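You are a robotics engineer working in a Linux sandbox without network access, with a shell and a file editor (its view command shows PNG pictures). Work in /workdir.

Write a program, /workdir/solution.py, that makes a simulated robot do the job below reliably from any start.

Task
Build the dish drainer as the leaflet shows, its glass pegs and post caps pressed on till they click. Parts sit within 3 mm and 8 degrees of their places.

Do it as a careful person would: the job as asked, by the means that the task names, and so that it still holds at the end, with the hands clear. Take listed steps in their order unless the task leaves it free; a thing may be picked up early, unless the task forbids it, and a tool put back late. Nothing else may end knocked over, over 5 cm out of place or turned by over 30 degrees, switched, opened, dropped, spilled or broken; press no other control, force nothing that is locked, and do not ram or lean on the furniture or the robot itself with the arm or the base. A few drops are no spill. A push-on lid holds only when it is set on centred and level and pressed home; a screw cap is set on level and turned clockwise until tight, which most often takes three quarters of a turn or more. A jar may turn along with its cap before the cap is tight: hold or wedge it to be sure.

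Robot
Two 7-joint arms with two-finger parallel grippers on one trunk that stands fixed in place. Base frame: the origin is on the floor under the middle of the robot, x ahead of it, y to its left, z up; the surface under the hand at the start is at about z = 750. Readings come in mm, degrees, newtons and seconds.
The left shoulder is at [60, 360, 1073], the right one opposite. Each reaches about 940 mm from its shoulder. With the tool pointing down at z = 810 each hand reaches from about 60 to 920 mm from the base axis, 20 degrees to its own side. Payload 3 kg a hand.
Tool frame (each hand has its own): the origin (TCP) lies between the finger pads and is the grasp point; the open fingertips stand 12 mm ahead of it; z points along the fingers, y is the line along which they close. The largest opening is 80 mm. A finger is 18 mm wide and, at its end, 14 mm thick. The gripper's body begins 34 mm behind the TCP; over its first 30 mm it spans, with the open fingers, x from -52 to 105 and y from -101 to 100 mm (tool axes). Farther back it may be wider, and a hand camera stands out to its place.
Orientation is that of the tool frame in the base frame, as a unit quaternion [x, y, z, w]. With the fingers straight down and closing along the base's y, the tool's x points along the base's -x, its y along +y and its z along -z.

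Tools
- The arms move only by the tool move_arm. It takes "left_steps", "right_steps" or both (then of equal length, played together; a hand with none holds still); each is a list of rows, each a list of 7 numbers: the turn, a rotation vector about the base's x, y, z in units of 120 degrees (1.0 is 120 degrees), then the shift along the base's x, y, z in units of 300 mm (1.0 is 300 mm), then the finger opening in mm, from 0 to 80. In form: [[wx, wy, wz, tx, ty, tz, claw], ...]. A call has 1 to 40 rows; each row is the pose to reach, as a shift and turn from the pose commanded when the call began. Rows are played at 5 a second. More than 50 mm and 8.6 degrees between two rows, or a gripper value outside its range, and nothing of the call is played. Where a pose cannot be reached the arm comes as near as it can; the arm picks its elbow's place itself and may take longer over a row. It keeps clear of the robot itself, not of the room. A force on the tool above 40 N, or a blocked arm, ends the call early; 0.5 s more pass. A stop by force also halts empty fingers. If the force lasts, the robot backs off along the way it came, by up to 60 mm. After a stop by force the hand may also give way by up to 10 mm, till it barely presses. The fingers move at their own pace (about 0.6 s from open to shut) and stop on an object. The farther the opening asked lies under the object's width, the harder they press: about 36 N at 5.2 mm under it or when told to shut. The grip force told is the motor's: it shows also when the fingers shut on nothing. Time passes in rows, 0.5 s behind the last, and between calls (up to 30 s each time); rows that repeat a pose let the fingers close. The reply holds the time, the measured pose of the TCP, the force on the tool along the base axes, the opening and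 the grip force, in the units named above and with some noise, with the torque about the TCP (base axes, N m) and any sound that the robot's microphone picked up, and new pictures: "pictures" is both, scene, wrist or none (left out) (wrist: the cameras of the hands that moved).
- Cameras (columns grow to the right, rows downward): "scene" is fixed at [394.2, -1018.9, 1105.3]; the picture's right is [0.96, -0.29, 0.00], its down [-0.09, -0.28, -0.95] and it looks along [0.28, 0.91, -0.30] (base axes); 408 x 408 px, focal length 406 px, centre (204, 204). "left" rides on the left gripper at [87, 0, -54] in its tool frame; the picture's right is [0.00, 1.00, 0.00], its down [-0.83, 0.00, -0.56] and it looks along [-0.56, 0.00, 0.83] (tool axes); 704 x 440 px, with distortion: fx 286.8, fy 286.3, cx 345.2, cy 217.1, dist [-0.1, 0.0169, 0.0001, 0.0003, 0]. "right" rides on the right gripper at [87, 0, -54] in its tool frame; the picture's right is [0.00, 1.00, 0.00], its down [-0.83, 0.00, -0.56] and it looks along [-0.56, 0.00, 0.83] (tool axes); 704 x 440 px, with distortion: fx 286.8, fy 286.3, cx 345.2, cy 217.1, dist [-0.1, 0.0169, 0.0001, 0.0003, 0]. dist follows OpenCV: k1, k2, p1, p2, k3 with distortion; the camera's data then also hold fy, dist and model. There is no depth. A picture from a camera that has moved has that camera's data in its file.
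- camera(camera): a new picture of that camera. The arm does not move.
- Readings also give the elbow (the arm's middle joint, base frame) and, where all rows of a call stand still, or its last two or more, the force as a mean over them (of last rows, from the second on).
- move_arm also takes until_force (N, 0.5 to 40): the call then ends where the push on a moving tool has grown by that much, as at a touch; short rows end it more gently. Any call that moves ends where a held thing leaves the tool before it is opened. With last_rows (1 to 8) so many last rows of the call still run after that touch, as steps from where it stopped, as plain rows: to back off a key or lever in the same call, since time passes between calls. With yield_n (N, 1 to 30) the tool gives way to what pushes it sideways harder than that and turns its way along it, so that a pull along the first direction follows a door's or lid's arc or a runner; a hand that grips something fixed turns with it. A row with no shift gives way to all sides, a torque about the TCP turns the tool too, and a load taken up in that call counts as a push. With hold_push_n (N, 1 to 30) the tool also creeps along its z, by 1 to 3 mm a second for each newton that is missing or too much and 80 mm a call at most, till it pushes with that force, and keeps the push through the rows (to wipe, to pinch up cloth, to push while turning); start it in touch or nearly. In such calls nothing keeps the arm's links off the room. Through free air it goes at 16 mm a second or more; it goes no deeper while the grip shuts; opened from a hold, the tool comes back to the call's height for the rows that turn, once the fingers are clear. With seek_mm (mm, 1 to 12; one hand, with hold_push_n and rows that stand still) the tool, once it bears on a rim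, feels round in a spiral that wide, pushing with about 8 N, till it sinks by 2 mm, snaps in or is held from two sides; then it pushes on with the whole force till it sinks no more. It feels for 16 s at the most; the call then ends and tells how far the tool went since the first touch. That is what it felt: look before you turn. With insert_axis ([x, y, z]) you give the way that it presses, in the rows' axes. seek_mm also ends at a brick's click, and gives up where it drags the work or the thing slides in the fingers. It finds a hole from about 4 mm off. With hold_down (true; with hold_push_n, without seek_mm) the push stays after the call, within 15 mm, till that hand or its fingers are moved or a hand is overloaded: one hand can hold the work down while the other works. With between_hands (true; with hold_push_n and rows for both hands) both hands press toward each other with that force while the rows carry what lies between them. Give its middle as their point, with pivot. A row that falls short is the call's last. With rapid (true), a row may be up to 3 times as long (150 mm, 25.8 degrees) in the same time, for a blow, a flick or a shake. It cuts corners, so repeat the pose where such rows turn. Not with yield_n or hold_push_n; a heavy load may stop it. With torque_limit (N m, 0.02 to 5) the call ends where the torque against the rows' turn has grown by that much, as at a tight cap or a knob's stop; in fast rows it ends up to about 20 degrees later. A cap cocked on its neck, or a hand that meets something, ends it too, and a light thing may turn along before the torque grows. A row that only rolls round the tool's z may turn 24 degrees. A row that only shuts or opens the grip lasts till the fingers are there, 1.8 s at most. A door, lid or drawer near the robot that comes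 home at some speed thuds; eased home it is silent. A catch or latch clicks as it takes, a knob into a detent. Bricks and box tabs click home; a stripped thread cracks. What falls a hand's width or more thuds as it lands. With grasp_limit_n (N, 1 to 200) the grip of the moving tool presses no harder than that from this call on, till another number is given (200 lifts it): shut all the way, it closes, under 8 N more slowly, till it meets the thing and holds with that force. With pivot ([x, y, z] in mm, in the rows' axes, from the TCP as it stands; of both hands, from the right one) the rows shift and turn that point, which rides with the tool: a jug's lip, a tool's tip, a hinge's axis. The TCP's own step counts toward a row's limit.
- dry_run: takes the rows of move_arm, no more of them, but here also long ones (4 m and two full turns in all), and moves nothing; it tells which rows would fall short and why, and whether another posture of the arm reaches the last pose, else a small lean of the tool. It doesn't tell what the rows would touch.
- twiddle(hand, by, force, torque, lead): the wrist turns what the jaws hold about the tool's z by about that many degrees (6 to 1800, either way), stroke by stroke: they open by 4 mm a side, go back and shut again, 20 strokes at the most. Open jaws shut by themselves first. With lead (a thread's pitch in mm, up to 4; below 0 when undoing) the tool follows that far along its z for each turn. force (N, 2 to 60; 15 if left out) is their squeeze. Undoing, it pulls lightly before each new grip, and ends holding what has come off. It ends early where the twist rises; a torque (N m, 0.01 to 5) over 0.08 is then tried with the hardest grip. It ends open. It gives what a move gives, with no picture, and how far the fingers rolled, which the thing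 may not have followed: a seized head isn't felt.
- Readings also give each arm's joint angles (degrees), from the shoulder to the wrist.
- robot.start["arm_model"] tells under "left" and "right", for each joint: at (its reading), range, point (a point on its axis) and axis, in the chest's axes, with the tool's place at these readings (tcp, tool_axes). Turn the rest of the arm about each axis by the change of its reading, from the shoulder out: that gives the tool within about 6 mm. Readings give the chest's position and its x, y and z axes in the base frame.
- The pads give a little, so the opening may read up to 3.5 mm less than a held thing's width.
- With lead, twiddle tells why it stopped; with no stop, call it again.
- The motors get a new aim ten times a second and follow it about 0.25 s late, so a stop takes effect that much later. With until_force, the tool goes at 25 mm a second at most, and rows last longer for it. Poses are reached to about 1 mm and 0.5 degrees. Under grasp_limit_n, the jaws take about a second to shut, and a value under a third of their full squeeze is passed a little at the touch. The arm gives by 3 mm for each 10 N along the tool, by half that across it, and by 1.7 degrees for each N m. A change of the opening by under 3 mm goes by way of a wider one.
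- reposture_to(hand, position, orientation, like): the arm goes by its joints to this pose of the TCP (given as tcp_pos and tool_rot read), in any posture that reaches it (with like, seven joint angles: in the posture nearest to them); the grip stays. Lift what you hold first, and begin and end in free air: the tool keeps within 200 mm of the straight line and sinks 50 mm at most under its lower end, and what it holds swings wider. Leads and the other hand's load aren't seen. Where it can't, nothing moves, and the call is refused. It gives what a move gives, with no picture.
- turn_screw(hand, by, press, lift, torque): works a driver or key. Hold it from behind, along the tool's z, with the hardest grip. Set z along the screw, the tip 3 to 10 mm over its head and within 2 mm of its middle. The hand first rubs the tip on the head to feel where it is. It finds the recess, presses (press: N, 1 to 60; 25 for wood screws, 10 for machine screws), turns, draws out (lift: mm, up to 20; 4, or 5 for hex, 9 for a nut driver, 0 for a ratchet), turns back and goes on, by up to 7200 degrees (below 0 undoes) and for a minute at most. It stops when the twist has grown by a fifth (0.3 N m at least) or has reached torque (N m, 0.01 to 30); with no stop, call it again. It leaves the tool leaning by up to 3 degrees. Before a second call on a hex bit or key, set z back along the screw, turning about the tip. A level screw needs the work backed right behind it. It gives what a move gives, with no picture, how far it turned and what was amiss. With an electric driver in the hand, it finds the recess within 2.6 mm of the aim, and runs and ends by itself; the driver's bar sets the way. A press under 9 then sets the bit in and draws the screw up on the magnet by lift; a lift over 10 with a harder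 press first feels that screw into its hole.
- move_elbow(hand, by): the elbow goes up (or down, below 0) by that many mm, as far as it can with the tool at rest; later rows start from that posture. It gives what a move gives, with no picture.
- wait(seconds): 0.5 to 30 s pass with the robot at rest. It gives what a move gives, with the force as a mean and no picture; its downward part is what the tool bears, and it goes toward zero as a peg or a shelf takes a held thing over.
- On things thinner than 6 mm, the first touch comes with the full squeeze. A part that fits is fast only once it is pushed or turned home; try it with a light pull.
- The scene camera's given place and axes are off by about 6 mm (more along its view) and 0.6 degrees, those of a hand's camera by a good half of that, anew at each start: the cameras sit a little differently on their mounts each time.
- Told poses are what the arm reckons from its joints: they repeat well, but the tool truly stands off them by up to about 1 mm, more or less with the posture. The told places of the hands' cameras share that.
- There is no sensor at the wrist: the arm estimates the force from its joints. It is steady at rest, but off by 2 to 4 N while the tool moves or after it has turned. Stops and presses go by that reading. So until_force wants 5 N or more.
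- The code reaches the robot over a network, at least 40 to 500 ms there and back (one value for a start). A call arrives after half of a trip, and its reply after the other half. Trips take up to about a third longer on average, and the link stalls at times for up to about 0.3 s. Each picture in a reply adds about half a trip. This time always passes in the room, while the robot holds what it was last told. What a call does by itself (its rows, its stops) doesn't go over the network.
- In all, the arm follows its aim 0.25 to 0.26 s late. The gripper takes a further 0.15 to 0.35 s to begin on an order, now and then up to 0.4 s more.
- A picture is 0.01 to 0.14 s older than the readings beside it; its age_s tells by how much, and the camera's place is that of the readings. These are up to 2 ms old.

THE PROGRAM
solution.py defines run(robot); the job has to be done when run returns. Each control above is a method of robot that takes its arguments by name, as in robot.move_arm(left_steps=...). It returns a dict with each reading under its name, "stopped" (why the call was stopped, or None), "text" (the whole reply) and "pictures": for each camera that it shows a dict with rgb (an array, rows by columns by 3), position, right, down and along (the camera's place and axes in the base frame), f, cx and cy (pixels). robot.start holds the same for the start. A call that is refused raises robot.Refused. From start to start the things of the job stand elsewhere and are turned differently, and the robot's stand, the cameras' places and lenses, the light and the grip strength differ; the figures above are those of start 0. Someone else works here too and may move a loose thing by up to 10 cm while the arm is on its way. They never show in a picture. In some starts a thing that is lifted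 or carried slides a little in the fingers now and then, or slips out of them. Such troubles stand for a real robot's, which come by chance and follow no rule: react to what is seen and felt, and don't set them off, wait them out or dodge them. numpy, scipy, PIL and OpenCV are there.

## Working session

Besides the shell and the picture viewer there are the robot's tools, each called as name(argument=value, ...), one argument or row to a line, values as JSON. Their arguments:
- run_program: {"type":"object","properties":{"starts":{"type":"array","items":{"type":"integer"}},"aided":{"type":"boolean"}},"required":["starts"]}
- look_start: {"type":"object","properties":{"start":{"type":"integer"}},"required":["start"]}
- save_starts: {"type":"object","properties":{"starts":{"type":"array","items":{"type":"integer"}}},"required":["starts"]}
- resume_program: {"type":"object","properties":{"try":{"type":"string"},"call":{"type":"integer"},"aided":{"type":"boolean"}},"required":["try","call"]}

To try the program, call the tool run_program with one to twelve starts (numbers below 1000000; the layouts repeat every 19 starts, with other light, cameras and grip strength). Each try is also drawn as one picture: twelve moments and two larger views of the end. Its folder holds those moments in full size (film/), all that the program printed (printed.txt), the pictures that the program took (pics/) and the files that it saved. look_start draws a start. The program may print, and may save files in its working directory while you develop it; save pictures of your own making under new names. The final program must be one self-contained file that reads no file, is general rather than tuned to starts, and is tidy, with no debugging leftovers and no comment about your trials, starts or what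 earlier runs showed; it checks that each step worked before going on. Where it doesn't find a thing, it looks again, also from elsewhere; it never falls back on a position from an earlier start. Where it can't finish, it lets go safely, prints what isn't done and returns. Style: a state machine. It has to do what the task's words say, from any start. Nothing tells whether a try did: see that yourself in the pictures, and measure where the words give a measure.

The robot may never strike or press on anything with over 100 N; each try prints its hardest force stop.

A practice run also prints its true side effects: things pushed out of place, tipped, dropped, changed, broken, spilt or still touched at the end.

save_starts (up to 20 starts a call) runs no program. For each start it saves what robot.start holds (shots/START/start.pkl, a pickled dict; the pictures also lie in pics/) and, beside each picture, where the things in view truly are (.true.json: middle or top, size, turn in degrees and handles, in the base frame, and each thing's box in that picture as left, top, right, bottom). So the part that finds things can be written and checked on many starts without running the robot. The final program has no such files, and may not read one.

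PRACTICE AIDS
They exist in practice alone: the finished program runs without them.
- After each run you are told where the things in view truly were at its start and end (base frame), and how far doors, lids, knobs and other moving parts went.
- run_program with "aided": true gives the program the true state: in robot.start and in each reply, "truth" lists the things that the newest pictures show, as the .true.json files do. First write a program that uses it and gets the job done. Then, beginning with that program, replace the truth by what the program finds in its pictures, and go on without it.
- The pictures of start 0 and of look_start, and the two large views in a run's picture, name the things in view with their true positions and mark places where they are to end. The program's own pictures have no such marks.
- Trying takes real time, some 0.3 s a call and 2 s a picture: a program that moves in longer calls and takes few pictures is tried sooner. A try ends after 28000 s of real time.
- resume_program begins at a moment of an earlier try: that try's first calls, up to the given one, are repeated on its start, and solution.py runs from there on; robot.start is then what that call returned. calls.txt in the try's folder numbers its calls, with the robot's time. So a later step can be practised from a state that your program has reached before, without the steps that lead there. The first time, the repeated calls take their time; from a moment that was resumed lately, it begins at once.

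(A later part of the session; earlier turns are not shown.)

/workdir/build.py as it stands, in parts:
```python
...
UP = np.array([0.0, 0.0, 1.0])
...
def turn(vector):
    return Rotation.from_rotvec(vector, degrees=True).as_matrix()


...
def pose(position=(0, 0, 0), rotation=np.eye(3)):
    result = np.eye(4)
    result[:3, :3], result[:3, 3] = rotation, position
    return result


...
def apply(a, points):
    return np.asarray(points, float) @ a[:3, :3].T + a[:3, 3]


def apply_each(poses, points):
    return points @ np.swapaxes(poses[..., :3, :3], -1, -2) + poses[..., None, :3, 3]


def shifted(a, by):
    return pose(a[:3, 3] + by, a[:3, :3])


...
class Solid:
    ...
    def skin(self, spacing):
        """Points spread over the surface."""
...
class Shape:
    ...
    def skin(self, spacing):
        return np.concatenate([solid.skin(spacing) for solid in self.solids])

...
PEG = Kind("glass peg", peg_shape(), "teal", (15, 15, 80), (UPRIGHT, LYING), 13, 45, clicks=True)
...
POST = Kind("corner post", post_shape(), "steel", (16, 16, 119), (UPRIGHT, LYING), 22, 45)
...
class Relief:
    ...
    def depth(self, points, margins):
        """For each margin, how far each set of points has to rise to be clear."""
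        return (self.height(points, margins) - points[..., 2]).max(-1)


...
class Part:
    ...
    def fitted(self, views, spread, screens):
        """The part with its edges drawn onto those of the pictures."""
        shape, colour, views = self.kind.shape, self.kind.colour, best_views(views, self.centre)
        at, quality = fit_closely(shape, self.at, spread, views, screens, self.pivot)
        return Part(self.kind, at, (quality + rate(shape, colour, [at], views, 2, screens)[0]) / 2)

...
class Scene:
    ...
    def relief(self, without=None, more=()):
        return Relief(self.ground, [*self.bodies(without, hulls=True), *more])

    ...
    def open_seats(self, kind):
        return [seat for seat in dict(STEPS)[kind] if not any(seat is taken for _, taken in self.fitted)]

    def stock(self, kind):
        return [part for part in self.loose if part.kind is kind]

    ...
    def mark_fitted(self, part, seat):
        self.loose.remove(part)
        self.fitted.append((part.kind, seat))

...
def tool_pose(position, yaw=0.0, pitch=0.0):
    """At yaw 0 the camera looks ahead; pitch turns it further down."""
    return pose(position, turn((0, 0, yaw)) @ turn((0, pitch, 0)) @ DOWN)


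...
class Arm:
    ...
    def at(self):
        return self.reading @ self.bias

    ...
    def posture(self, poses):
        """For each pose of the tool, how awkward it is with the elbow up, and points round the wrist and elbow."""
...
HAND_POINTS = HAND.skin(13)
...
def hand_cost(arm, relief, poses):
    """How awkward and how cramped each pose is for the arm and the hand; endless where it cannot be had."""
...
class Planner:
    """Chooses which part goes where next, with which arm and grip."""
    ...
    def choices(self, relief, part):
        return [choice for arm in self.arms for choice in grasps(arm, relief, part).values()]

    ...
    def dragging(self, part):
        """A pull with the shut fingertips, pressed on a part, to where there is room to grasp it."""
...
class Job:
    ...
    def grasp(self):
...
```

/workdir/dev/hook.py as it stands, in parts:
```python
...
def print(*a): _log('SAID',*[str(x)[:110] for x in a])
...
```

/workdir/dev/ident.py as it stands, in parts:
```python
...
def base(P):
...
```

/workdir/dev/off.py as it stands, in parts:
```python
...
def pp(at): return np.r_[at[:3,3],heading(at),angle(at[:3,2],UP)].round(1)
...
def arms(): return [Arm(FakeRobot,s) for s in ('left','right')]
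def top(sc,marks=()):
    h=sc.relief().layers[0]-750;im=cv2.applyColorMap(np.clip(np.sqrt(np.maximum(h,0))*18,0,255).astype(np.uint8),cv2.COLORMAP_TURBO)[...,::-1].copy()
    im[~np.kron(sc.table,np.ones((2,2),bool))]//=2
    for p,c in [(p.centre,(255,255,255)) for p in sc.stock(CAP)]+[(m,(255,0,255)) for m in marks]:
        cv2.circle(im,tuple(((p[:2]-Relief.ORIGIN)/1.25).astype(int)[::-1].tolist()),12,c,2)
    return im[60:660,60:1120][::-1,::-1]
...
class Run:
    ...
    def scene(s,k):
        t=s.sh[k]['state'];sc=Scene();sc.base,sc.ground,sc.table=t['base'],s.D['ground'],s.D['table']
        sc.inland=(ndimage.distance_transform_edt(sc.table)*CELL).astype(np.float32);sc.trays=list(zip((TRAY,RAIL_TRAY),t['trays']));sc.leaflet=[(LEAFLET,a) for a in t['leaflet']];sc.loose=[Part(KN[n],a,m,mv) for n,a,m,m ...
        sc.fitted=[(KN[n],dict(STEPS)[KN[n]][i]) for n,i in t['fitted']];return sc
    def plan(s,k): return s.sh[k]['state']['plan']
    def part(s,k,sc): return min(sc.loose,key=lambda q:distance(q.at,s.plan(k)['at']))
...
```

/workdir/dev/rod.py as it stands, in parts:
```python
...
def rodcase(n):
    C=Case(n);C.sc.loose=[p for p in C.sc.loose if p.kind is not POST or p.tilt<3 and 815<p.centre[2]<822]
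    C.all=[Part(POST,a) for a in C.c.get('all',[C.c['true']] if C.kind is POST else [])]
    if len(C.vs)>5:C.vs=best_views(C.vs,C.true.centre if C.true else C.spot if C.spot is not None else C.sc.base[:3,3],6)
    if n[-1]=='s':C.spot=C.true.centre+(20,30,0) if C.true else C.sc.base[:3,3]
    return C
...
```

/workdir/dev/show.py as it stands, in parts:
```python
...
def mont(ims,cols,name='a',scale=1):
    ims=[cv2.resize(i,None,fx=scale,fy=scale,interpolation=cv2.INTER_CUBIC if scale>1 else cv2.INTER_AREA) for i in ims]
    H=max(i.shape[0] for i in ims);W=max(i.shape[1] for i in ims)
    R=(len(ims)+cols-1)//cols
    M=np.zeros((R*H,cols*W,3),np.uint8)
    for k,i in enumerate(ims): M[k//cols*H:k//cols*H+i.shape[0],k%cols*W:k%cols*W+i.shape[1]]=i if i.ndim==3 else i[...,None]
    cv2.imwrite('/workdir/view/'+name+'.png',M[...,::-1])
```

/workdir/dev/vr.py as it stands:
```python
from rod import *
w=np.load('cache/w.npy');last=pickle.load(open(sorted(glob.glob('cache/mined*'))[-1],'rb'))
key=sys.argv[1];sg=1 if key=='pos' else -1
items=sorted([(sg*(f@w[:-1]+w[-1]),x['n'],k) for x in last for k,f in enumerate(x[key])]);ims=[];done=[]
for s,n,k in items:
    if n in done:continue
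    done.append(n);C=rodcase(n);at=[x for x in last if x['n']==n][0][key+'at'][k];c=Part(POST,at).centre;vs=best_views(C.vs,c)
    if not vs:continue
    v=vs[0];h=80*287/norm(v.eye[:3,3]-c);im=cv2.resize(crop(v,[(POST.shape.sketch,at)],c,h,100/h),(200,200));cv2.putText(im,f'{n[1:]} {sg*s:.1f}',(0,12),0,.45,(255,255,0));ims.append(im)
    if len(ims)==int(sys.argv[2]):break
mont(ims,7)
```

```bash
cd /workdir/dev && export OMP_NUM_THREADS=1 && python vr.py neg 7; (time python refeat.py climb mine && python train.py) > mine.out 2>&1 &
sleep 15; cd /workdir; sed -n 1,462p src/g_plan.py
```

```text
# ---------------------------------------------------------------- planning

HAND_POINTS = HAND.skin(13)
FINGER_MARGINS, FINGER_COSTS = (1.25, 2.5, 5, 9), np.array([3.0, 1.5, 0.4, 0.0])
TIP_CLEARANCE = 1.3
STEEPEST = 67                   # how far the tool may lean


@cache
def finger_points(opening):
    return finger_shape(opening).skin(5)


@dataclass(eq=False)
class Grip:
    """A way to hold a part: the tool in the part's frame, the width there, and how much higher it would still hold."""
    at: np.ndarray
    width: float
    slack: float
    cost: float


def grips(kind, spots, width, slack, frame=np.eye(4), tilts=range(-165, 181, 15)):
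    """The grips at spots (x, z, cost) of a frame, at every tilt that keeps the hand off the part."""
    found, points = [], kind.shape.skin(4)
    for (x, z, cost), tilt in itertools.product(spots, tilts):
        at = frame @ tool_pose((x, 0, z), 0, tilt)
        if not HAND.holds(apply(inverse(at), points), 2).any():
            found.append(Grip(at, width, slack, cost))
    return found


GRIPS = {
    HOOP: grips(HOOP, [(0, 58, 0)], 6, 8) + grips(HOOP, [(0, 73, 3)], 6, 4, tilts=[0]),
    PEG: grips(PEG, [(0, 64, 0), (0, 70, 0.4), (0, 40, 0.6)], 13, 10),
    CUP: (grips(CUP, [(0, 74, 0), (0, 81, 0.4), (0, 67, 0.3)], 54, 8) + grips(CUP, [(0, 44, 0.6)], 52, 8)
          + grips(CUP, [(0, 16, 1)], 49, 8)),
    POST: grips(POST, [(0, 101, 0)], 9, 8) + grips(POST, [(0, 73, 0.5), (0, 50, 0.8)], 16, 10),
    LONG_RAIL: grips(LONG_RAIL, [(x, 6, abs(x) / 30) for x in range(-105, 106, 15)], 22, 15),
    SHORT_RAIL: grips(SHORT_RAIL, [(x, 6, abs(x) / 30) for x in range(-45, 46, 15)], 22, 15),
    CAP: grips(CAP, [(0, 14, 0), (0, 16, 0.3), (0, 8, 0.5), (0, 1, 1)], 21, 8),
}
# Further grips, for parts that have fallen over.
ON_EDGE = pose((0, 0, 6), turn((90, 0, 0)))
FROM_EITHER_FACE = (*range(-45, 46, 15), *range(135, 226, 15))
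ODD_GRIPS = {
    HOOP: (grips(HOOP, [(0, 56, 1)], 19, 14, flat(0, 0, 0, 90), (-65, -60, -45, -40, 40, 45, 60, 65))
           + grips(HOOP, [(0, 42, 1)], 19, 13, flat(0, 0, 0, 90), (*range(-135, -44, 15), *range(45, 136, 15)))
           + grips(HOOP, [(-25, 0, 1.5), (25, 0, 1.5)], 19, 13, shifted(ON_EDGE, 3.5 * UP), FROM_EITHER_FACE)
           + grips(HOOP, [(-21, 0, 2.5), (21, 0, 2.5)], 7, 12, shifted(ON_EDGE, 62.5 * UP), FROM_EITHER_FACE)
           + [grip for side in (-1, 1) for grip in grips(HOOP, [(0, 0, 2)], 6, 12, pose((40.7 * side, 0, 40),
              turn((0, 90 - 9 * side, 0)) @ ON_EDGE[:3, :3]), FROM_EITHER_FACE)]
           + grips(HOOP, [(0, 12, 1), (-38, 10, 1), (38, 10, 1), (-40, 44, 1.5), (40, 44, 1.5)], 6, 8)),
    PEG: grips(PEG, [(0, 12, 1)], 14, 10),
    POST: grips(POST, [(0, 10, 1), (0, 30, 1)], 16, 10) + grips(POST, [(0, 112, 1)], 9, 8),
    LONG_RAIL: grips(LONG_RAIL, [(x, z, 1) for x in (-90, -45, 0, 45, 90) for z in (-12, 12)], 12, 6, ON_EDGE),
    SHORT_RAIL: grips(SHORT_RAIL, [(x, z, 1) for x in (-45, 0, 45) for z in (-12, 12)], 12, 6, ON_EDGE),
}


def alike(kind, at):
    """The poses that a part cannot be told apart in."""
    return np.array([at @ flat(0, 0, 0, spin) for spin in range(0, 360, 15 if kind.is_round else 180)])


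def lowered(kind, at):
    """A low resting pose, and the same a little higher for fingers that reach below the part."""
    return np.concatenate([alike(kind, shifted(at, rise * UP)) for rise in (2, 10)])


def toppling(kind, at):
    """Leaning poses from which a part falls into a low resting pose when it is let go."""
    centre, points = pose(Part(kind, at).centre), kind.hull.skin(10)
    leans = [centre @ pose(rotation=turn(turn((0, 0, way))[0] * kind.topple)) @ inverse(centre)
             for way in range(0, 360, 30)]
    poses = np.concatenate([tip @ alike(kind, at)[::1 + 2 * kind.is_round] for tip in leans])
    poses[:, 2, 3] += apply(at, points)[:, 2].min() + 6 - apply_each(poses, points)[..., 2].min(1)
    return poses


def nearest_alike(kind, at, present):
    """Of those poses, the one that takes the least turn from the present one."""
    if kind.is_round:
        return pose(at[:3, 3], swing(present[:3, 2], at[:3, 2]) @ present[:3, :3])
    return max(alike(kind, at), key=lambda other: other[:3, 0] @ present[:3, 0])


def lean(poses):
    """How far the tool is from pointing straight down."""
    return np.degrees(np.arccos(np.clip(-poses[..., 2, 2], -1, 1)))


def hand_cost(arm, relief, poses):
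    """How awkward and how cramped each pose is for the arm and the hand; endless where it cannot be had."""
    cost, joints = arm.posture(poses)
    cost[relief.depth(joints, [12])[0] > 0] = np.inf
    possible = np.isfinite(cost)
    clear = relief.depth(apply_each(poses[possible], HAND_POINTS), (6, 12, 22)) < [[-3], [-6], [-12]]
    cost[possible] += np.array([np.inf, 2.0, 0.6, 0.0])[clear.sum(0)]
    return cost


def release_cost(arm, relief, poses, width):
    cost = hand_cost(arm, relief, poses) + excess(lean(poses), 0, STEEPEST) + lean(poses) / 20
    clear = relief.depth(apply_each(poses, finger_points(width + 8)), FINGER_MARGINS) < -0.5
    return cost + np.r_[np.inf, FINGER_COSTS][clear.sum(0)]


@dataclass
class Transfer:
    """One pick and place: the tool's pose at the pick, and the pose that the part is to get. Width 0 drags it."""
    cost: float
    arm: Arm
    part: Part
    grasp: np.ndarray
    grip: np.ndarray        # the tool in the part's frame once the fingers have squared it
    width: float
    opening: float
    goal: np.ndarray = None
    seat: np.ndarray = None     # its place in the drainer; none if it is only set down elsewhere
    topples: bool = False       # it is let go leaning


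def brushes(part, tool, opening):
    """Whether the open fingers meet the part itself on their way straight down."""
    rim = apply(part.at, part.kind.shape.outline(apply(inverse(part.at), part.centre + 1e4 * UP))[0])
    back = inverse(tool)
    return finger_shape(opening).hides(apply(back, rim), apply(back, part.centre - 1e4 * UP), 0.9).any()


def grasps(arm, relief, part, usable=None):
    """For each grip, the best way in which an arm can take up a part with it."""
    at, tries = part.at, []
    if usable is None:
        usable = GRIPS[part.kind] + ODD_GRIPS.get(part.kind, []) * bool(part.tilt > 20)
    if part.kind.is_round and part.tilt > 1:
        at = at @ flat(0, 0, 0, np.degrees(np.arctan2(at[2, 1], at[2, 0])))
    for frame, grip in itertools.product(alike(part.kind, at), usable):
        tool = frame @ grip.at
        if lean(tool) < STEEPEST and abs(tool[2, 1]) < (0.25 if part.kind.is_round else 0.72):
            level = pose(tool[:3, 3], swing(tool[:3, 1], tool[:3, 1] * [1, 1, 0]) @ tool[:3, :3])
            tries.append((grip, tool, level))
    found, best, askew = [], {}, part.kind is HOOP and bool(part.tilt > 10)
    for width, gap in itertools.product({grip.width for grip, _, _ in tries}, (8, 4.5, 16)[:2 + askew]):
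        group = [entry for entry in tries if entry[0].width == width]
        points = apply_each(np.array([level for _, _, level in group]), finger_points(width + 2 * gap))
        squeezed = apply_each(np.array([level for _, _, level in group]), finger_points(width))
        rises = np.maximum(relief.depth(points, FINGER_MARGINS), relief.depth(squeezed, [0])) + TIP_CLEARANCE
        for (grip, tool, level), rise in zip(group, np.maximum(rises.T, 0)):
            costs = FINGER_COSTS + 1.5 * excess(rise, 0.4 * grip.slack, grip.slack)
            cost = costs.min() + grip.cost + 3 * abs(tool[2, 1]) + abs(8 - gap) / 5 + lean(level) / 30
            if np.isfinite(cost):
                grasp = shifted(level, rise[costs.argmin()] * UP)
                held = inverse(part.at) @ tool @ inverse(level) @ grasp
                found.append((grip, Transfer(cost, arm, part, grasp, held, width, width + 2 * gap)))
    if found:
        for (grip, transfer), cost in zip(found, hand_cost(arm, relief, np.array([t.grasp for _, t in found]))):
            transfer.cost += cost + sum(3 for tool in part.failed if norm(offset(tool, transfer.grasp)) < 12)
    for grip, transfer in sorted(found, key=lambda entry: entry[1].cost):
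        if grip not in best and transfer.cost < np.inf:
            if not (askew and brushes(part, transfer.grasp, transfer.opening)):
                best[grip] = transfer
    return best


def cost_of(transfer):
    return transfer.cost if transfer else np.inf


def best_transfer(choices, relief, goals):
    """Of several grasps, the one that best brings the part to one of the goals."""
    best = None
    for choice in sorted(choices, key=cost_of):
        if choice.cost >= cost_of(best) - 0.3:
            break
        near = goals[lean(goals @ choice.grip) < STEEPEST]
        if len(near):
            costs = choice.cost + release_cost(choice.arm, relief, near @ choice.grip, choice.width)
            if costs.min() < cost_of(best):
                best = replace(choice, cost=costs.min(), goal=near[costs.argmin()])
    return best


def way_round(arm, scene, goal):
    """Poses to carry a small thing by, so that it is least over the drainer and the table's edges."""
    def risk(bends):
        spots = [at[:3, 3] for at in (arm.at, *bends, goal)]
        points = np.concatenate([np.linspace(a, b, int(norm((b - a)[:2]) / 5) + 2) for a, b in zip(spots, spots[1:])])
        return np.sum(3.2 - np.tanh(scene.off_base(points) / 50) - 2 * np.tanh(scene.inland_at(points) / 65))

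    relief, corners = scene.relief(), []
    for x, y, _ in apply(scene.base, [(x, y, 0) for x in (-190, -150, 150, 190) for y in (-140, 140)]):
        tries = np.array([pose((x, y, goal[2, 3]), at[:3, :3]) for at in arm.path([goal, arm.at])])
        costs = hand_cost(arm, relief, tries)
        corners += [tries[costs.argmin()]] * bool(costs.min() < np.inf)
    return min((bends for count in range(3) for bends in itertools.permutations(corners, count)), key=risk)


def route(arm, relief, goal, load, bends=()):
    """Poses that lead up, across and down to a goal, no higher than the things on the way call for; if that is
    easily done, by way of some bends."""
    start, best = arm.ready if arm.resting else arm.at, None
    tips = np.vstack([finger_points(arm.width), finger_points(arm.opening), load])
    aside = (520, arm.sign * 200, (start[2, 3] + goal[2, 3]) / 2)
    for toll, via in ((0, []), (-40, bends), (60, [pose(aside, start[:3, :3]), pose(aside, goal[:3, :3])])):
        path = np.array([start, *arm.path([start, *via, goal], 12)])
        rise = np.max([relief.depth(apply_each(path, tips), [15])[0],
                       relief.depth(apply_each(path, HAND_POINTS), [4])[0],
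                       relief.depth(arm.posture(path)[1], [0])[0]], 0)
        rise[np.cumprod(rise > 500) > 0] = 0
        height = np.max(path[:, 2, 3] + rise) + 22
        if best is None or height + toll < best[0]:
            best = height + toll, height, via
    _, height, via = best
    if height > 1180:
        raise Blocked("no clear way")
    up, *across = (shifted(at, max(height - at[2, 3], 0) * UP) for at in (start, *via, goal))
    ascent, descent = [up, up] * bool(height > start[2, 3]), [across[-1], goal] * bool(height > goal[2, 3])
    return [start] * arm.resting + ascent + across + descent


def close_poses(arm, relief, tool):
    """Two poses, side by side behind one of the tool's, that look at what lies between its fingers there."""
    found = []
    for side in (-1, 1):
        tries = np.array([shifted(nudged(tool, (0, side * aside, -80, 0, 0, 0)), rise * UP)
                          for rise in range(0, 151, 25) for aside in (55, 20, -10)])
        clear = relief.depth(apply_each(tries, finger_points(80)), [10])[0] < -10
        found += list(tries[clear & np.isfinite(hand_cost(arm, relief, tries))][:1])
    return found or [shifted(tool, 80 * UP)]


def round_poses(arm, relief, spot):
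    """Poses from which an arm's camera looks down on a spot from several sides, past its own fingers."""
    found, fingers = [], finger_points(80)
    level = TABLE + min(relief.height(spot, [30])[0] - TABLE, 100) / 2
    for way in ((-110, -100), (-110, 100), (40, 100), (40, -100)):
        tries, corner = [], spot[:2] + way
        for back, height, raised in itertools.product((0, 50, 100, 150), (250, 310, 380), (0, 15)):
            place = corner + back * unit((560, arm.sign * 200) - corner)
            pitch = 22 - raised - np.degrees(np.arctan2(spot[0] - place[0], height - 20))
            tries.append(camera_pose((*place, level + height), 0, pitch))
        tries = np.array(tries)
        clear = relief.depth(apply_each(tries, fingers), [15])[0] < (-130 if arm.held_width else -40)
        found += list(tries[clear & np.isfinite(hand_cost(arm, relief, tries))][:1])
    return found


def side_poses(arm, holder, relief, points, screens):
    """Poses from which an arm's camera sees points of what the other arm holds from the side; the best first."""
    poses, costs, fingers, across = [], [], finger_shape(80), holder.at[:3, 1]
    for span, elevation, yaw, pitch in itertools.product((240, 320, 400), (25, 35, 50), range(0, 360, 15), (0, -20)):
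        way = turn((0, 0, yaw)) @ turn((0, elevation, 0)) @ [1, 0, 0]
        poses.append(camera_pose(points.mean(0) - span * way, yaw, pitch))
        costs.append(span / 100 - pitch / 50 - 5 * abs(way @ across))
    poses = np.array(poses)
    apart = norm(arm.posture(poses)[1][:, :, None] - holder.posture(holder.at[None])[1]).min((1, 2))
    costs = costs + hand_cost(arm, relief, poses) + excess(apart, 220, 110)
    costs[relief.depth(apply_each(poses, fingers.skin(9)), [15])[0] > -15] = np.inf
    for k in np.flatnonzero(np.isfinite(costs)):
        eye = poses[k] @ Camera.NOMINAL
        local = apply(inverse(eye), points)
        seen = (np.abs(local[:, :2]) < local[:, 2:] * (1.1, 0.7)).all(1)
        costs[k] -= 10 * np.mean(seen & unscreened(eye[:3, 3], points, [(fingers, poses[k]), *screens]))
    return poses[np.argsort(costs)[:np.isfinite(costs).sum()]]


def resting_places(kind, posture, inland, reliefs, crews):
    """Poses all over the table at which a part can be set down; first the roomy ones that each crew reaches well."""
    height = np.max([relief.layers[0][::2, ::2] for relief in reliefs], 0)
    levels = [TABLE, TABLE + PLATE]
    if kind is HOOP and posture is LYING:       # it also lies across empty slots
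        height, levels = ndimage.grey_closing(height, 15), levels + [TABLE + 21]
    bare = sum(ndimage.distance_transform_edt(np.abs(height - level) < 1.5) * CELL for level in levels)
    bare = np.minimum(bare, inland - 20).astype(np.float32)
    room = ndimage.distance_transform_edt(height < TABLE + 35) * CELL
    merit = np.minimum(room, 130) / 25 + np.minimum(bare, 45) / 15 + np.minimum(inland, 120) / 50
    for arms in crews:
        merit -= np.maximum(np.min([arm.span(MAP_X, MAP_Y) for arm in arms], 0) - 660, 0) / 25
    cells, extent, places = np.argwhere(bare[::3, ::3] > 12) * 3, kind.extent(posture)[:2], []
    yaws = [0] if kind.is_round and posture is UPRIGHT else np.arange(12) * (30 if posture is LYING else 15)
    for yaw in yaws:
        spine = np.linspace(-0.5, 0.5, 15)[:, None] * (turn((0, 0, yaw))[:2, :2] @ (extent - extent.min())) / CELL
        fitting = cells[sample(bare, (cells[:, None] + spine)[..., ::-1]).min(1) > 0.65 * extent.min() + 6]
        if kind.is_round and posture is LYING:
            track = np.outer((-100, 100), turn((0, 0, yaw))[:2, 1]) / CELL
            fitting = fitting[sample(inland, (fitting[:, None] + track)[..., ::-1]).min(1) > 0]
        while len(fitting):
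            cell = tuple(fitting[merit[tuple(fitting.T)].argmax()])
            places.append((merit[cell], kind.resting(posture, MAP_X[cell], MAP_Y[cell], height[cell], yaw)))
            fitting = fitting[norm(fitting - cell) * CELL > 45 + 6 * len(yaws)]
    return [at for _, at in sorted(places, key=lambda place: -place[0])]


class Planner:
    """Chooses which part goes where next, with which arm and grip."""
    DETOUR = 4.0                # what setting a part down on the way is reckoned to cost
    AWKWARD = 7.0               # the cost from which that is thought of

    def __init__(self, scene, arms):
        self.scene, self.arms = scene, arms

    def choices(self, relief, part):
        return [choice for arm in self.arms for choice in grasps(arm, relief, part).values()]

    def direct(self, relief, part, seats):
        """For each seat the best transfer straight to it, if there is one."""
        choices = self.choices(relief, part)
        found = [best_transfer(choices, relief, alike(part.kind, self.scene.base @ seat)) for seat in seats]
        return [transfer and replace(transfer, seat=seat) for transfer, seat in zip(found, seats)]

    def takers(self, seats):
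        """The arms that reach one of the seats well."""
        spans = {arm: min(arm.span(*(self.scene.base @ seat)[:2, 3]) for seat in seats) for arm in self.arms}
        return [arm for arm in self.arms if spans[arm] <= max(min(spans.values()), 720)]

    def righting(self, kind, seats, relief):
        """A function that tells what it costs to get a lying part upright, in a seat or on the table."""
        places = resting_places(kind, UPRIGHT, self.scene.inland, [relief], [self.takers(seats)])
        goals = [(0, [self.scene.base @ seat for seat in seats]), (self.DETOUR, places[:10 if kind.is_round else 120])]
        tolls = {arm: {} for arm in self.arms}
        for arm, grip, (toll, poses) in itertools.product(self.arms, GRIPS[kind] + ODD_GRIPS.get(kind, []), goals):
            if poses and 90 - STEEPEST < lean(grip.at) < STEEPEST:
                tools = np.concatenate([alike(kind, at) for at in poses]) @ grip.at
                toll += release_cost(arm, relief, tools, grip.width).min()
                if toll < tolls[arm].get(grip, np.inf):
                    tolls[arm][grip] = toll
        return lambda part: min((choice.cost + tolls[arm][grip] for arm in self.arms
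                                 for grip, choice in grasps(arm, relief, part, tolls[arm]).items()), default=np.inf)

    def detour(self, part, seats, limit=np.inf):
        """The best transfer to a place from which the part, once it is due, reaches a seat within a cost.
        It stands the part there or, failing that, lays it down so that it can be stood up."""
        kind, best = part.kind, None
        now, later = self.scene.relief(part), self.scene.when_due(kind).relief(part)
        choices = sorted(self.choices(now, part), key=cost_of)
        if not choices:
            return None
        crews = {choice.arm for choice in choices if choice.cost < choices[0].cost + 1.5}, self.takers(seats)
        postures = (UPRIGHT,) if kind in RAILS else (UPRIGHT, LYING)
        ways = list(zip(postures, (alike, lowered)))
        ways += [(posture, toppling) for posture in postures if kind.extent(posture)[2] < 25]
        righting = cache(lambda: self.righting(kind, seats, later))
        for posture, variants in ways if part.tilt > 20 else ways[:1]:
            for weighed, place in enumerate(resting_places(kind, posture, self.scene.inland, (now, later), crews)):
                if posture is LYING:
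                    onward = righting()(Part(kind, place))
                    first = onward < min(limit, cost_of(best) - 1) and best_transfer(choices, now, variants(kind, place))
                else:
                    first = best_transfer(choices, now, variants(kind, place))
                    onward = first and min(map(cost_of, self.direct(later, Part(kind, place), seats)))
                if first and onward < limit and first.cost / 3 + onward < cost_of(best):
                    best = replace(first, cost=first.cost / 3 + onward, topples=variants is toppling)
                if cost_of(best) < (1 + self.DETOUR + weighed / 20 if posture is LYING else 1 + weighed / 5):
                    break
            if best:
                break
        return best

    def dragging(self, part):
        """A pull with the shut fingertips, pressed on a part, to where there is room to grasp it."""
        relief, fingers = self.scene.relief(part), finger_points(0)
        points = apply(part.at, part.kind.shape.skin(5))
        if np.ptp(points[:, 2]) > 65:
            return None
        tops = np.c_[points[:, :2], Relief(0 * self.scene.ground, [(part.kind.shape, part.at)]).height(points, [2])[0]]
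        crest = [top for top in tops if top[2] > tops[norm((tops - top)[:, :2]) < 9, 2].max() - 2]
        crest = sorted(crest, key=lambda top: norm((top - points.mean(0))[:2]))[::len(crest) // 6 + 1]
        tools = np.array([tool_pose(top, yaw, pitch) @ pose((0, 0, -12)) for top in crest
                          for pitch in (0, -25) for yaw in range(0, 360, 30)])
        costs, sunk = norm(tools[:, :3, 3] - points.mean(0)) / 15, max(relief.depth(points, [0])[0], 0)
        ways = [length * turn((0, 0, yaw))[0] for length in (25, 50, 80) for yaw in range(0, 360, 20)]
        ways = [0 * UP] + [way for way in ways
                           if relief.depth(points + np.linspace(0, way, 12)[:, None], [0]).max() < sunk + 2
                           and self.scene.inland_at(part.centre + way) > 40]
        gains = [min(map(cost_of, self.choices(relief, Part(part.kind, shifted(part.at, way)))), default=np.inf)
                 + 3 * np.mean(relief.height(points + way, [10, 20, 35]) > points[:, 2] + 3) for way in ways]
        for way in np.array(ways)[np.argsort(gains)[:np.sum(np.array(gains) + 1 < gains[0])]]:
            sweep = np.concatenate([pose(share * way) @ tools for share in (0, 0.25, 0.5, 0.75, 1)])
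            caught = np.where(relief.depth(apply_each(sweep, fingers), [2])[0] > -3, np.inf, 0)
            totals = [costs + (hand_cost(arm, relief, sweep) + caught).reshape(5, -1).max(0) for arm in self.arms]
            arm, tool = np.unravel_index(np.argmin(totals), np.shape(totals))
            if np.isfinite(totals[arm][tool]):
                return Transfer(0, self.arms[arm], part, tools[tool], inverse(part.at) @ tools[tool], 0, 0,
                                shifted(part.at, way))
        return None

    def making_room(self, part, most):
        """A transfer that takes away a neighbour, fitted or not, if no more than so many keep the hands from a part."""
        scene, trial, blockers = self.scene, copy.copy(self.scene), []
        locked = (PEG, CAP, *FRAME) if any(kind is CAP for kind, _ in scene.fitted) else (PEG,)
        trial.loose, trial.fitted = [], [(kind, seat) for kind, seat in scene.fitted if kind in locked]
        if not self.choices(trial.relief(), part):
            return None
        movable = {Part(kind, scene.base @ seat): seat for kind, seat in scene.fitted if kind not in locked}
        movable |= {other: None for other in scene.loose if other is not part}
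        for other in sorted(movable, key=lambda other: -norm(other.centre - part.centre)):
            trial.loose.append(other)
            if norm(other.centre - part.centre) < 300 and not self.choices(trial.relief(), part):
                blockers.append(trial.loose.pop())
        if not 0 < len(blockers) <= most:
            return None
        other, seat = blockers[-1], movable[blockers[-1]]
        if seat is None:
            seats = sorted(scene.open_seats(other.kind), key=lambda place: -distance(scene.base @ place, part.at))
            ways = self.direct(scene.relief(other), other, seats) if other.kind is part.kind is scene.due else []
            return next(filter(None, ways), None) or self.detour(other, seats)
        rails = [entry for entry in scene.fitted if entry[0] in RAILS]
        kind, seat = rails[-1] if rails and other.kind in FRAME else (other.kind, seat)
        transfer = self.detour(scene.mark_loose(kind, seat), [seat])
        if not transfer:
            scene.mark_fitted(scene.loose[-1], seat)
        return transfer

    def freeing(self, part):
        """A step toward getting at a part that no hand can take up."""
        return self.making_room(part, 1 + part.moves) or self.dragging(part) or self.making_room(part, np.inf)

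    def crowding(self, part):
        """How far a hand over the part may reach over the base."""
        return max(125 - self.scene.off_base(part.centre), 0)

    def emptying(self, due):
        """A transfer that gets a later part out of the drainer, where it has fallen."""
        for kind, seats in STEPS[KINDS.index(due) + 1:]:
            for part in self.scene.stock(kind):
                if self.scene.off_base(part.centre) < 0:
                    if transfer := self.detour(part, seats) or self.freeing(part):
                        return transfer
        return None

    def clearing(self, due):
        """A transfer that brings a later part to a better place while there is still room to get at it."""
        for kind, seats in STEPS[KINDS.index(due) + 1:]:
            for part in self.scene.stock(kind):
                if not part.moves and (part.tilt > 20 or self.crowding(part)):
                    now = min(map(cost_of, self.choices(self.scene.relief(part), part)), default=np.inf)
                    later = min(map(cost_of, self.direct(self.scene.when_due(kind).relief(part), part, seats)))
                    if later > now + 3 and (transfer := self.detour(part, seats, later - 2)):
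                        return transfer
        return None

    def next_transfer(self, kind, seats):
        """Share out the parts among the open seats. A fallen part goes first, then the hardest pair; but hoops fill
        their slots from the far end, so that they are not carried over each other."""
        parts = sorted(self.scene.stock(kind), key=lambda part: self.scene.off_base(part.centre))
        seats = sorted(seats, key=lambda seat: -distance(self.scene.base @ seat, parts[-1].at))
        table = [self.direct(self.scene.relief(part), part, seats) for part in parts]
        costs = np.array([[min(cost_of(transfer), 12) for transfer in row] for row in table])
        urgency = costs + [[self.crowding(part) / 10 + 100 * (part.tilt > 20)] for part in parts]
        if kind is HOOP:
            rows, columns = np.indices(costs.shape)
            costs, urgency = costs + 0.05 * (rows - columns) ** 2, urgency - 10 * columns
        for row, column in sorted(zip(*linear_sum_assignment(costs)), key=lambda pair: -urgency[pair]):
            part, transfer = parts[row], table[row][column]
            if cost_of(transfer) > self.AWKWARD + 2 * part.moves:
                transfer = self.detour(part, [seats[column]], cost_of(transfer) - self.DETOUR) or transfer
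            if transfer := transfer or min(table[row], key=cost_of) or self.freeing(part):
                return transfer
        return None
```

View /workdir/view/a.png

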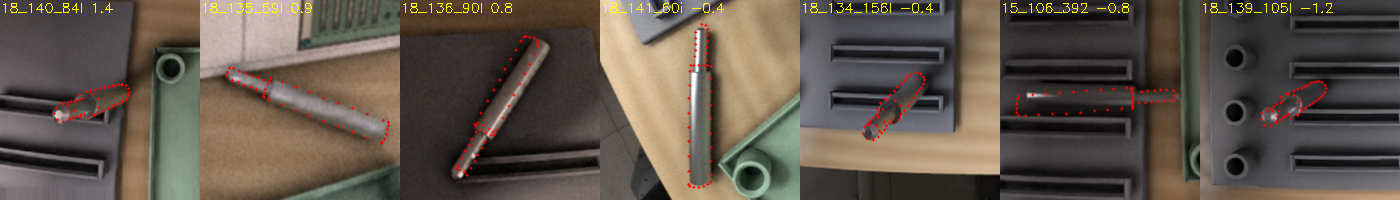

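```bash
cd /workdir/dev && export OMP_NUM_THREADS=1 && python lg.py 018_start135 | cut -c1-900; cat > t.py <<'E'
from rod import *
C=rodcase('018_135_59l');sc=C.sc;p=C.true;sc.loose.append(p);P=Planner(sc,arms());rel=sc.relief(p)
print(p.centre,p.at[:3,2],pp(sc.base),sc.leaflet[0][1][:3,3])
for L in (25,50,80,120):
    o=[]
    for yaw in range(60,301,20):
        way=L*turn((0,0,yaw))[:,0];pts=apply(p.at,POST.shape.skin(5))
        o.append('%s%.0f'%('' if rel.depth(pts + np.linspace(0, way, 12)[:, None], [0]).max()<2 else 'x',min(map(cost_of,P.choices(rel,Part(POST,shifted(p.at,way)))),default=99)))
    print(L,o)
mont([top(sc,[p.centre])],1)
E
python t.py
```

```text
018_start135 
!INJ post [794 -54 863]; L#59 ( (878 -11 758) 91 .75); post l0 [647 342 817] t0 seat 0/0; post l0 [595 344 817] t0 seat 0/0; 
!INJ post [583 226 854]; L#70 ( (596 227 776) 90 .65); post l2 [596 227 775] -> [515 127 750] t90 DOWN0 45/45; i#74 .67 d2; post l0 [515 127 808] t0 seat 0/0; i#78 .67 d2; post l0 [543 346 817] t0 seat 0/0; 
!INJ post [535 258 802]; L#86 ( (597 253 776) 89 .60); post l2 [596 253 775] -> [567 315 758] t89 DOWN0 44/45; i#90 .66 d0; post l0 [567 315 816] t0 seat 0/0; !no post is at hand; S#99 ( (501 -272 780) 104 .55); post r6 [501 -272 779] -> [575 -360 758] t104 DOWN0 44/60; !a post gone; i#107 .22 d2; L#109 ; S#113 ( (754 -523 767) 94 .58); post r0 [753 -522 766] -> [638 -475 771] t94 DRAG 25/25; !a post otherwise; i#121 .55 d53; post r7 [747 -464 776] -> [597 -420 768] t108 DOWN89 18/1; !a post gone; i#123 .45 d59; L#125 ; S#129 ( (504 -251 759) 151 .62); post r11 [503 -251 758] -> [531 -509 768] t151 DOWN89 46/17; !a post otherwise; i#137 .54 d61; post r14 [495 -200 777] -> [672 -509 768] t166 DOWN89 33/45; !a post gone; i#139 .35 d92; L#141 ; S#145 ( (504 -252 757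) 151 .65); post r11 [503 -252 757] -> [531 -509 768] t151 DOWN89 46/18; !a post gone; i#153 .44 d44; L#155 ; S#159 ( (569 -284
[878.21 -11.72 758.09] [0.43 0.9  0.  ] [662.2 -20.3 750.1  13.5   0. ] [909.26  29.67 750.  ]
25 ['x99', 'x99', '99', '99', '99', 'x99', 'x99', 'x99', 'x99', '99', '99', '99', 'x99']
50 ['x99', 'x99', '99', '99', 'x99', 'x99', 'x99', 'x99', 'x99', '99', '8', '7', 'x99']
80 ['x99', 'x99', '99', 'x99', 'x99', 'x99', 'x99', 'x99', 'x99', '7', '7', '99', 'x99']
120 ['x99', 'x99', '99', 'x99', 'x5', 'x99', 'x99', 'x99', 'x6', '2', '7', '8', 'x99']
```

View /workdir/view/a.png

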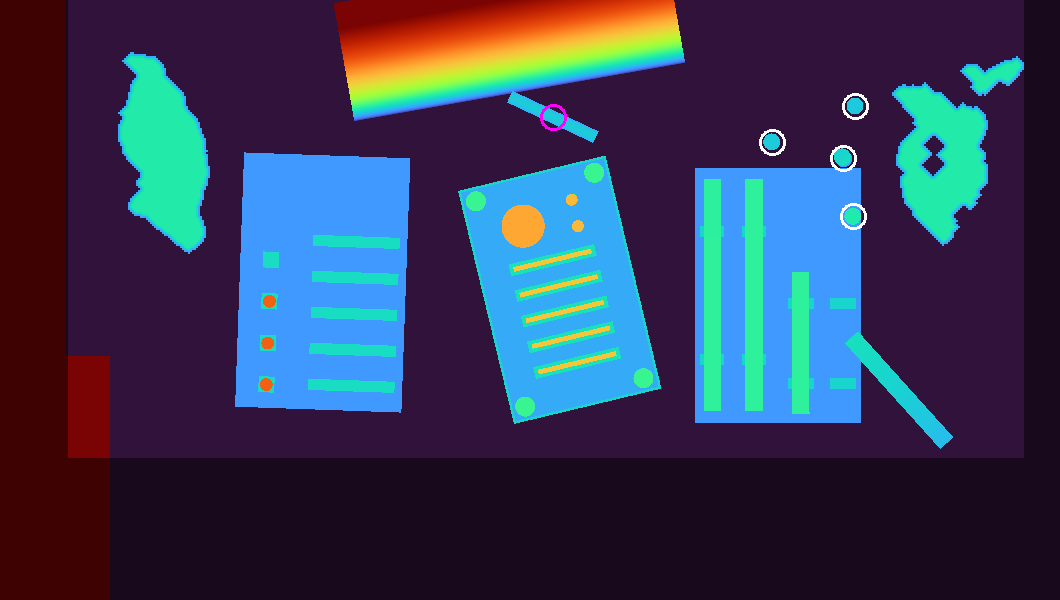

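```bash
cd /workdir/dev && export OMP_NUM_THREADS=1 && cat > t.py <<'E'
from rod import *
C=rodcase('018_135_59l');sc=C.sc;p=C.true;sc.loose.append(p);P=Planner(sc,arms());rel=sc.relief(p)
t=P.dragging(p);print(t and (t.grasp[:3,3],t.goal[:3,3]-p.at[:3,3]))
R=Run('018_start135');sc=R.scene(97);p=[q for q in sc.stock(POST) if q.tilt>20][0];sc.mark_fitted(R.part(97,sc),[s for s in sc.open_seats(POST) if np.allclose(s,R.plan(97)['seat'])][0]) if len(sc.stock(POST))>1 else sc.fitted.append((POST,[s for s in sc.open_seats(POST) if np.allclose(s,R.plan(97)['seat'])][0]))
print([(sc.base@s)[:2,3] for s in sc.open_seats(POST)]);P=Planner(sc,arms());t=P.dragging(p);print(t and (t.grasp[:3,3],t.goal[:3,3]-p.at[:3,3]))
tr=copy.copy(sc);tr.loose=[];tr.fitted=[f for f in sc.fitted if f[0] is PEG];print(len(P.choices(tr.relief(),p)))
E
python t.py; cat mine.out; cat ../src/f_arm.py | sed -n '/def posture/,/def read/p' | head -60
```

```text
None
[array([808.  , -63.66])]
None
0
    def posture(self, poses):
        """For each pose of the tool, how awkward it is with the elbow up, and points round the wrist and elbow."""
        z = poses[:, :3, 2]
        head = poses[:, :3, 3] - 207 * z - self.shoulder
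        outward = unit(head * [1, 1, 0])
        link = radial = unit(outward - z * dot(outward, z)[:, None])
        for _ in range(8):
            wrist = head - 88 * link
            span, outward = norm(wrist), unit(wrist * [1, 1, 0])
            slope = np.arccos(np.clip((span ** 2 + 392.8 ** 2 - 326.6 ** 2) / (785.6 * span), -1, 1))
            slope = (slope - np.arcsin(wrist[:, 2] / span))[:, None]
            forearm = np.cos(slope + 0.21) * outward - np.sin(slope + 0.21) * UP
            across = forearm - z * dot(forearm, z)[:, None]
            link = unit(link + unit(across) * np.sign(dot(across, radial))[:, None])
        side, hinge = np.cross(UP, outward), np.cross(link, z)
        bend = np.degrees(np.arctan2(dot(forearm, link), dot(forearm, z)))
        roll = np.degrees(np.arccos(np.clip(dot(side, hinge), -1, 1)))
        twist = -self.sign * np.degrees(np.arctan2(dot(poses[:, :3, 0], hinge), -dot(poses[:, :3, 0], link)))
        cost = (excess(span, 620, 708) + excess(span, 340, 225) + 3 * excess(bend, 25, -22) + excess(roll, 20, 85)
                + excess(np.abs((twist + 225) % 360 - 180), 100, 146)
                + excess(norm((head + self.shoulder)[:, :2] - self.rest[:2, 3] * (1, -1)), 340, 250))
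        elbow = wrist - 392.8 * (np.cos(slope) * outward - np.sin(slope) * UP) - 170 * side * dot(z, side)[:, None]
        points = [wrist + self.sign * out * hinge - drop * UP for out in (-135, -60, 0, 65) for drop in (0, 58)]
        points += [head, elbow + 115 * side, (elbow + wrist) / 2 + 75 * side]
        return cost, np.stack(points, 1) + self.shoulder

    def path(self, poses, step=45.0):
        """Poses no more than a row apart that lead through the given ones, round the way that the wrist allows."""
        keys = []
        for at in poses:
            lean = swing(-UP, at[:3, 2])
            bearing = np.degrees(np.arctan2(*(at[:3, 3] - self.shoulder)[1::-1])) - 45 * self.sign
            yaw = bearing + (heading(lean.T @ at[:3, :3] @ DOWN) - bearing + 180) % 360 - 180
            keys.append(np.r_[at[:3, 3], turn_of(lean), yaw])
        between = []
        for a, b in zip(keys, keys[1:]):
            count = max(norm((b - a)[:3]) / step, (norm((b - a)[3:6]) + abs(b[6] - a[6])) / 8)
            between.extend(np.linspace(a, b, int(count) + 2)[1:])
        return [pose(key[:3], turn(key[3:6]) @ turn((0, 0, key[6])) @ DOWN) for key in between]

    def _steps(self, path):
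        start = self.at
        rows = [[*turn_of(at[:3, :3] @ start[:3, :3].T) / 120, *(at - start)[:3, 3] / 300, self.opening] for at in path]
        return {f"{self.side}_steps": np.array(rows).tolist()}

    def _take(self, reply):
        self.reply = reply
        self.heard += str(reply.get("heard", ""))
        if self.held_width and self.width < 2:
            self.held_width = 0.0
            raise Dropped

    def play(self, path, **options):
        """Send a path; false if it was stopped."""
        for first in range(0, len(path), 22):
            self._take(self.robot.move_arm(**self._steps(path[first:first + 22]), **options))
            if self.reply["stopped"]:
                return False
        return True
```

```bash
cd /workdir/dev && export OMP_NUM_THREADS=1 && sed -n '/^def tool_pose/,/^def /p' ../src/*.py | head -8; cat > t2.py <<'E'
from rod import *
C=rodcase('018_135_59l');sc=C.sc;p=C.true;sc.loose.append(p);P=Planner(sc,arms());rel=sc.relief(p)
for s in (10,35,60,80):
  top=apply(p.at,s*UP)+8*UP
  for a in P.arms:
    o=[]
    for l in (0,25,35,45,55):
        T=np.array([pose(top,turn(turn((0,0,d))[:,1]*-l))@tool_pose((0,0,0),y,0)@pose((0,0,-12)) for d in range(-60,61,30) for y in range(0,360,30)]);c=hand_cost(a,rel,T);k=c.argmin()
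        T2=np.array([tool_pose(top,y,-l)@pose((0,0,-12)) for y in range(0,360,30)])
        o.append(f'{c[k]:.1f}({k//12*30-60},{k%12*30})/{hand_cost(a,rel,T2).min():.1f}')
    print(s,a.side,*o)
E
python t2.py; cat mine.out
```

```text
def tool_pose(position, yaw=0.0, pitch=0.0):
    """At yaw 0 the camera looks ahead; pitch turns it further down."""
    return pose(position, turn((0, 0, yaw)) @ turn((0, pitch, 0)) @ DOWN)


def camera_pose(position, yaw, pitch):
10 left inf(-60,0)/inf inf(-60,0)/inf inf(-60,0)/inf inf(-60,0)/inf inf(-60,0)/inf
10 right inf(-60,0)/inf inf(-60,0)/inf inf(-60,0)/inf inf(-60,0)/inf inf(-60,0)/inf
35 left inf(-60,0)/inf inf(-60,0)/inf inf(-60,0)/inf inf(-60,0)/inf inf(-60,0)/inf
35 right inf(-60,0)/inf inf(-60,0)/inf inf(-60,0)/inf inf(-60,0)/inf inf(-60,0)/inf
60 left inf(-60,0)/inf inf(-60,0)/inf inf(-60,0)/inf inf(-60,0)/inf inf(-60,0)/inf
60 right inf(-60,0)/inf inf(-60,0)/inf inf(-60,0)/inf inf(-60,0)/inf inf(-60,0)/inf
80 left inf(-60,0)/inf inf(-60,0)/inf inf(-60,0)/inf inf(-60,0)/inf inf(-60,0)/inf
80 right inf(-60,0)/inf inf(-60,0)/inf inf(-60,0)/inf inf(-60,0)/inf inf(-60,0)/inf
```

```bash
cd /workdir/dev && export OMP_NUM_THREADS=1 && cat > t2.py <<'E'
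from rod import *
C=rodcase('018_135_59l');sc=C.sc;p=C.true;sc.loose.append(p);P=Planner(sc,arms());rel=sc.relief(p)
top=apply(p.at,10*UP)+8*UP;a=P.arms[1];print(top)
for l in (0,15,25,35,45,55):
    T=np.array([tool_pose(top,y,-l)@pose((0,0,-12)) for y in range(-30,61,15)]);c,j=a.posture(T)
    print(l,c,rel.depth(j,[12])[0].max(),rel.depth(apply_each(T,HAND_POINTS),[6])[0].round())
E
python t2.py; sed -n '/^def hand_shape/,/^def /p' ../src/c_models.py; cat mine.out
```

```text
[857.11 -56.49 766.09]
0 [inf inf inf inf inf inf inf] -78.98110204793647 [ 24.  24.  24. -48. -46.   0.  26.]
15 [inf inf inf inf inf inf inf] -46.1238529198896 [ 61.  53.  53. -19.  11.  33.  33.]
25 [ inf  inf 1.71 1.52 1.54 1.78  inf] -5.494572269935361 [82. 74. 74. 20. 37. 39. 39.]
35 [ inf 2.03 1.41 1.45 1.41 1.46 1.94] 37.76676045906402 [102.  94.  94.  32.  55.  47.  47.]
45 [ inf 3.54 3.22 3.34 2.56 2.46 2.39] 65.17418886488554 [122. 114. 114.  47.  63.  55.  55.]
55 [ inf  inf  inf 5.9  6.66  inf 3.31] 83.60448322269258 [133. 132. 132.  65.  72.  64.  64.]
def hand_shape():
    """The palm, the camera with its bracket, and the wrist."""
    shape = Shape()
    shape.box(0, 0, -70, -36, 21, 101)
    shape.box(0, 0, -125, -70, 30, 108)
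    shape.box(-36, 0, -95, -50, 16, 40)
    shape.box(89, 0, -76, -38, 17, 18)
    shape.box(50, 0, -110, -64, 25, 8)
    shape.box(0, 0, -155, -108, 36, 90)
    shape.cylinder(0, 0, -260, -108, 48)
    return shape


UPRIGHT, LYING, INVERTED = (pose(rotation=turn((roll, 0, 0))) for roll in (0, 90, 180))


@dataclass(eq=False)
class Kind:
    """A sort of part. Its frame has the origin under its middle and z up."""
    name: str
    shape: Shape
    colour: str
    size: tuple         # along x, y and z
    postures: tuple     # how it can come to rest
    depth: float        # how far it travels in or on its mate
    topple: float       # how far it may lean when it is let go to lie flat
    clicks: bool = False

    @property
    def is_round(self):
        return self.size[0] == self.size[1]

    @property
    def trace(self):
        """The colour that it is sought by."""
        return "shine" if self.colour == "steel" else self.colour

    @property
    def middle(self):
        return pose((0, 0, self.size[2] / 2))

    @cached_property
    def hull(self):
        """The room that it takes up."""
        shape = Shape()
        if self.is_round:
            shape.cylinder(0, 0, 0, self.size[2], self.size[0] / 2)
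        else:
            shape.box(0, 0, 0, self.size[2], self.size[0] / 2, self.size[1] / 2)
        return shape

    def resting(self, posture, x, y, level, yaw):
        """Its pose when it rests with its middle over a spot."""
        return flat(x, y, level + self.extent(posture)[2] / 2, yaw) @ posture @ inverse(self.middle)

    def slack(self, propped):
        """How far a rough pose may be off, with x along its length."""
        if self.size[0] > 150:
            return 4, 4, 5, 12 * propped, 3, 2
        return 5, 5, 5, 10 * propped, 15 * propped, 15

    def extent(self, posture):
        return np.abs(posture[:3, :3]) @ self.size


HOOP = Kind("plate hoop", hoop_shape(), "cream", (100, 6, 73), (UPRIGHT, LYING), 14, 55)
PEG = Kind("glass peg", peg_shape(), "teal", (15, 15, 80), (UPRIGHT, LYING), 13, 45, clicks=True)
CUP = Kind("cutlery cup", cup_shape(), "cream", (54, 54, 88), (UPRIGHT, LYING, INVERTED), 12, 0)
POST = Kind("corner post", post_shape(), "steel", (16, 16, 119), (UPRIGHT, LYING), 22, 45)
LONG_RAIL = Kind("long rail", rail_shape(132, GREENER), "green", (290, 22, 12), (UPRIGHT, LYING), 34, 45)
SHORT_RAIL = Kind("short rail", rail_shape(76, PALER), "cream", (178, 22, 12), (UPRIGHT, LYING), 22, 45)
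CAP = Kind("post cap", cap_shape(), "teal", (21, 21, 17), (UPRIGHT, LYING, INVERTED), 10, 24, clicks=True)

HAND = hand_shape()
BASE = base_shape()
LEAFLET = leaflet_shape()
LEAFLET_LEAN = pose(rotation=turn((0, -60, 0)))

# The steps of the leaflet in their order, with the places in the base's frame.
STEPS = [
    (HOOP, [flat(x, 0, FLOOR, 90) for x in SLOTS]),
    (PEG, [flat(x, y, FLOOR) for x, y in STUDS]),
    (CUP, [flat(*CUP_SEAT, FLOOR)]),
    (POST, [flat(x, y, FLOOR) for x, y in SOCKETS]),
    (LONG_RAIL, [flat(0, y, SHOULDER) for y in (-76, 76)]),
    (SHORT_RAIL, [flat(x, 0, SHOULDER + 12, 90) for x in (-132, 132)]),
    (CAP, [flat(x, y, SHOULDER + 24) for x, y in SOCKETS]),
]
KINDS = [kind for kind, _ in STEPS]
RAILS = (LONG_RAIL, SHORT_RAIL)
FRAME = (POST, *RAILS)

# How the upright parts come packed, in the tray's frame.
PACKED = {HOOP: [flat(45 * k - 127.8, -40.4, PLATE, 90) for k in range(5)],
          POST: [flat(52 * k - 129.8, 65.8, PLATE) for k in range(4)],
          PEG: [flat(52 * k + 78.2, 65.8, PLATE) for k in range(2)]}
TRAY = tray_shape(159, 104, [(*at[:2, 3], 12, 7, 54) for at in PACKED[HOOP]]
                  + [(*at[:2, 3], 12, 10, 10) for at in PACKED[POST]])
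RAIL_TRAY = tray_shape(159, 104, [(x, y, 10, 7, 15) for x in (-80, 80) for y in (30, 82)]
                       + [(x, y, 10, 7, 16) for x in (-110, -10) for y in (-81, -29)])
```

```bash
cd /workdir/dev && export OMP_NUM_THREADS=1 && while pgrep -f refeat.py >/dev/null; do sleep 5; done; sleep 3; cat mine.out
```

```text
missed ['015_106_392', '017_126_105', '018_133_121l', '018_133_84l', '018_134_147i', '018_136_100i', '018_136_76i', '018_136_81i', '018_137_111i', '018_137_129i', '018_137_146s', '018_137_162i', '018_137_164l', '018_137_55i', '018_137_83l', '018_141_110i', '018_141_52l']

real	9m45.599s
user	18m32.493s
sys	0m11.509s
18_135_113s [2.7] 0.0 -1.4 | 18_135_59l [2.2] 2.3 -5.9 | 18_140_84l [] 3.3 -9.0 | 15_106_392 [5.5] -0.4 -3.3 | 16_119_88 [-1.4] -3.8 -3.4 | 18_136_52l [5.6] 3.8 -2.9 | 18_141_102l [-0.9] -4.7 -4.2 | 18_141_106i [-0.3] -6.1 -6.1 | 18_141_119l [-1.] -6.5 -6.7 | 15_102_91 [8.1] 0.8 0.6 | 17_122_159 [-0.6] -3.8 -3.3 | 18_132_132i [] -0.5 -9.0 | 18_137_133i [-0.7] -3.8 -3.2 | 18_137_146s [-3.3] -2.8 -6.1 | 18_137_162i [-3.1] -5.4 -4.7 | 18_137_164l [-1.6] -4.4 -3.8 | 18_137_62i [-0.6] -4.5 -4.9 | 18_133_125i [-0.4] -3.6 -4.7 | 18_134_156l [] 0.2 -9.0 | 18_139_68i [-0.5] -5.5 -3.6
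pos [-5.5 -1.5 -0.7  0.8  3.6  6.5] neg [-4.1 -3.  -2.1 -0.5  3.8]
47.71262303878024
side=5.2 sideK=2.9 sidemin=4.9 side2=0.2 sidemin2=0.7 pin=4.5 pinK=-2.9 pinmin=2.8 pin2=2.9 pinout=-2.6 shade=-2.9 beyF=-0.9 beyT=0.6 contF=-3.2 contS=-9.5 contT=-1.1 foot=5.5 shoul=4.2 tip=1.4 varB=-11.6 varP=-3.4 varOut=5.6 minB=-8.1 minP=-6.8 ridgeB=2.8 chroma=-5.7 cdiff=10.5 cvar=-4.6 light=-1.4 visB=0.4 visP=-1.0 b=-14.5
```

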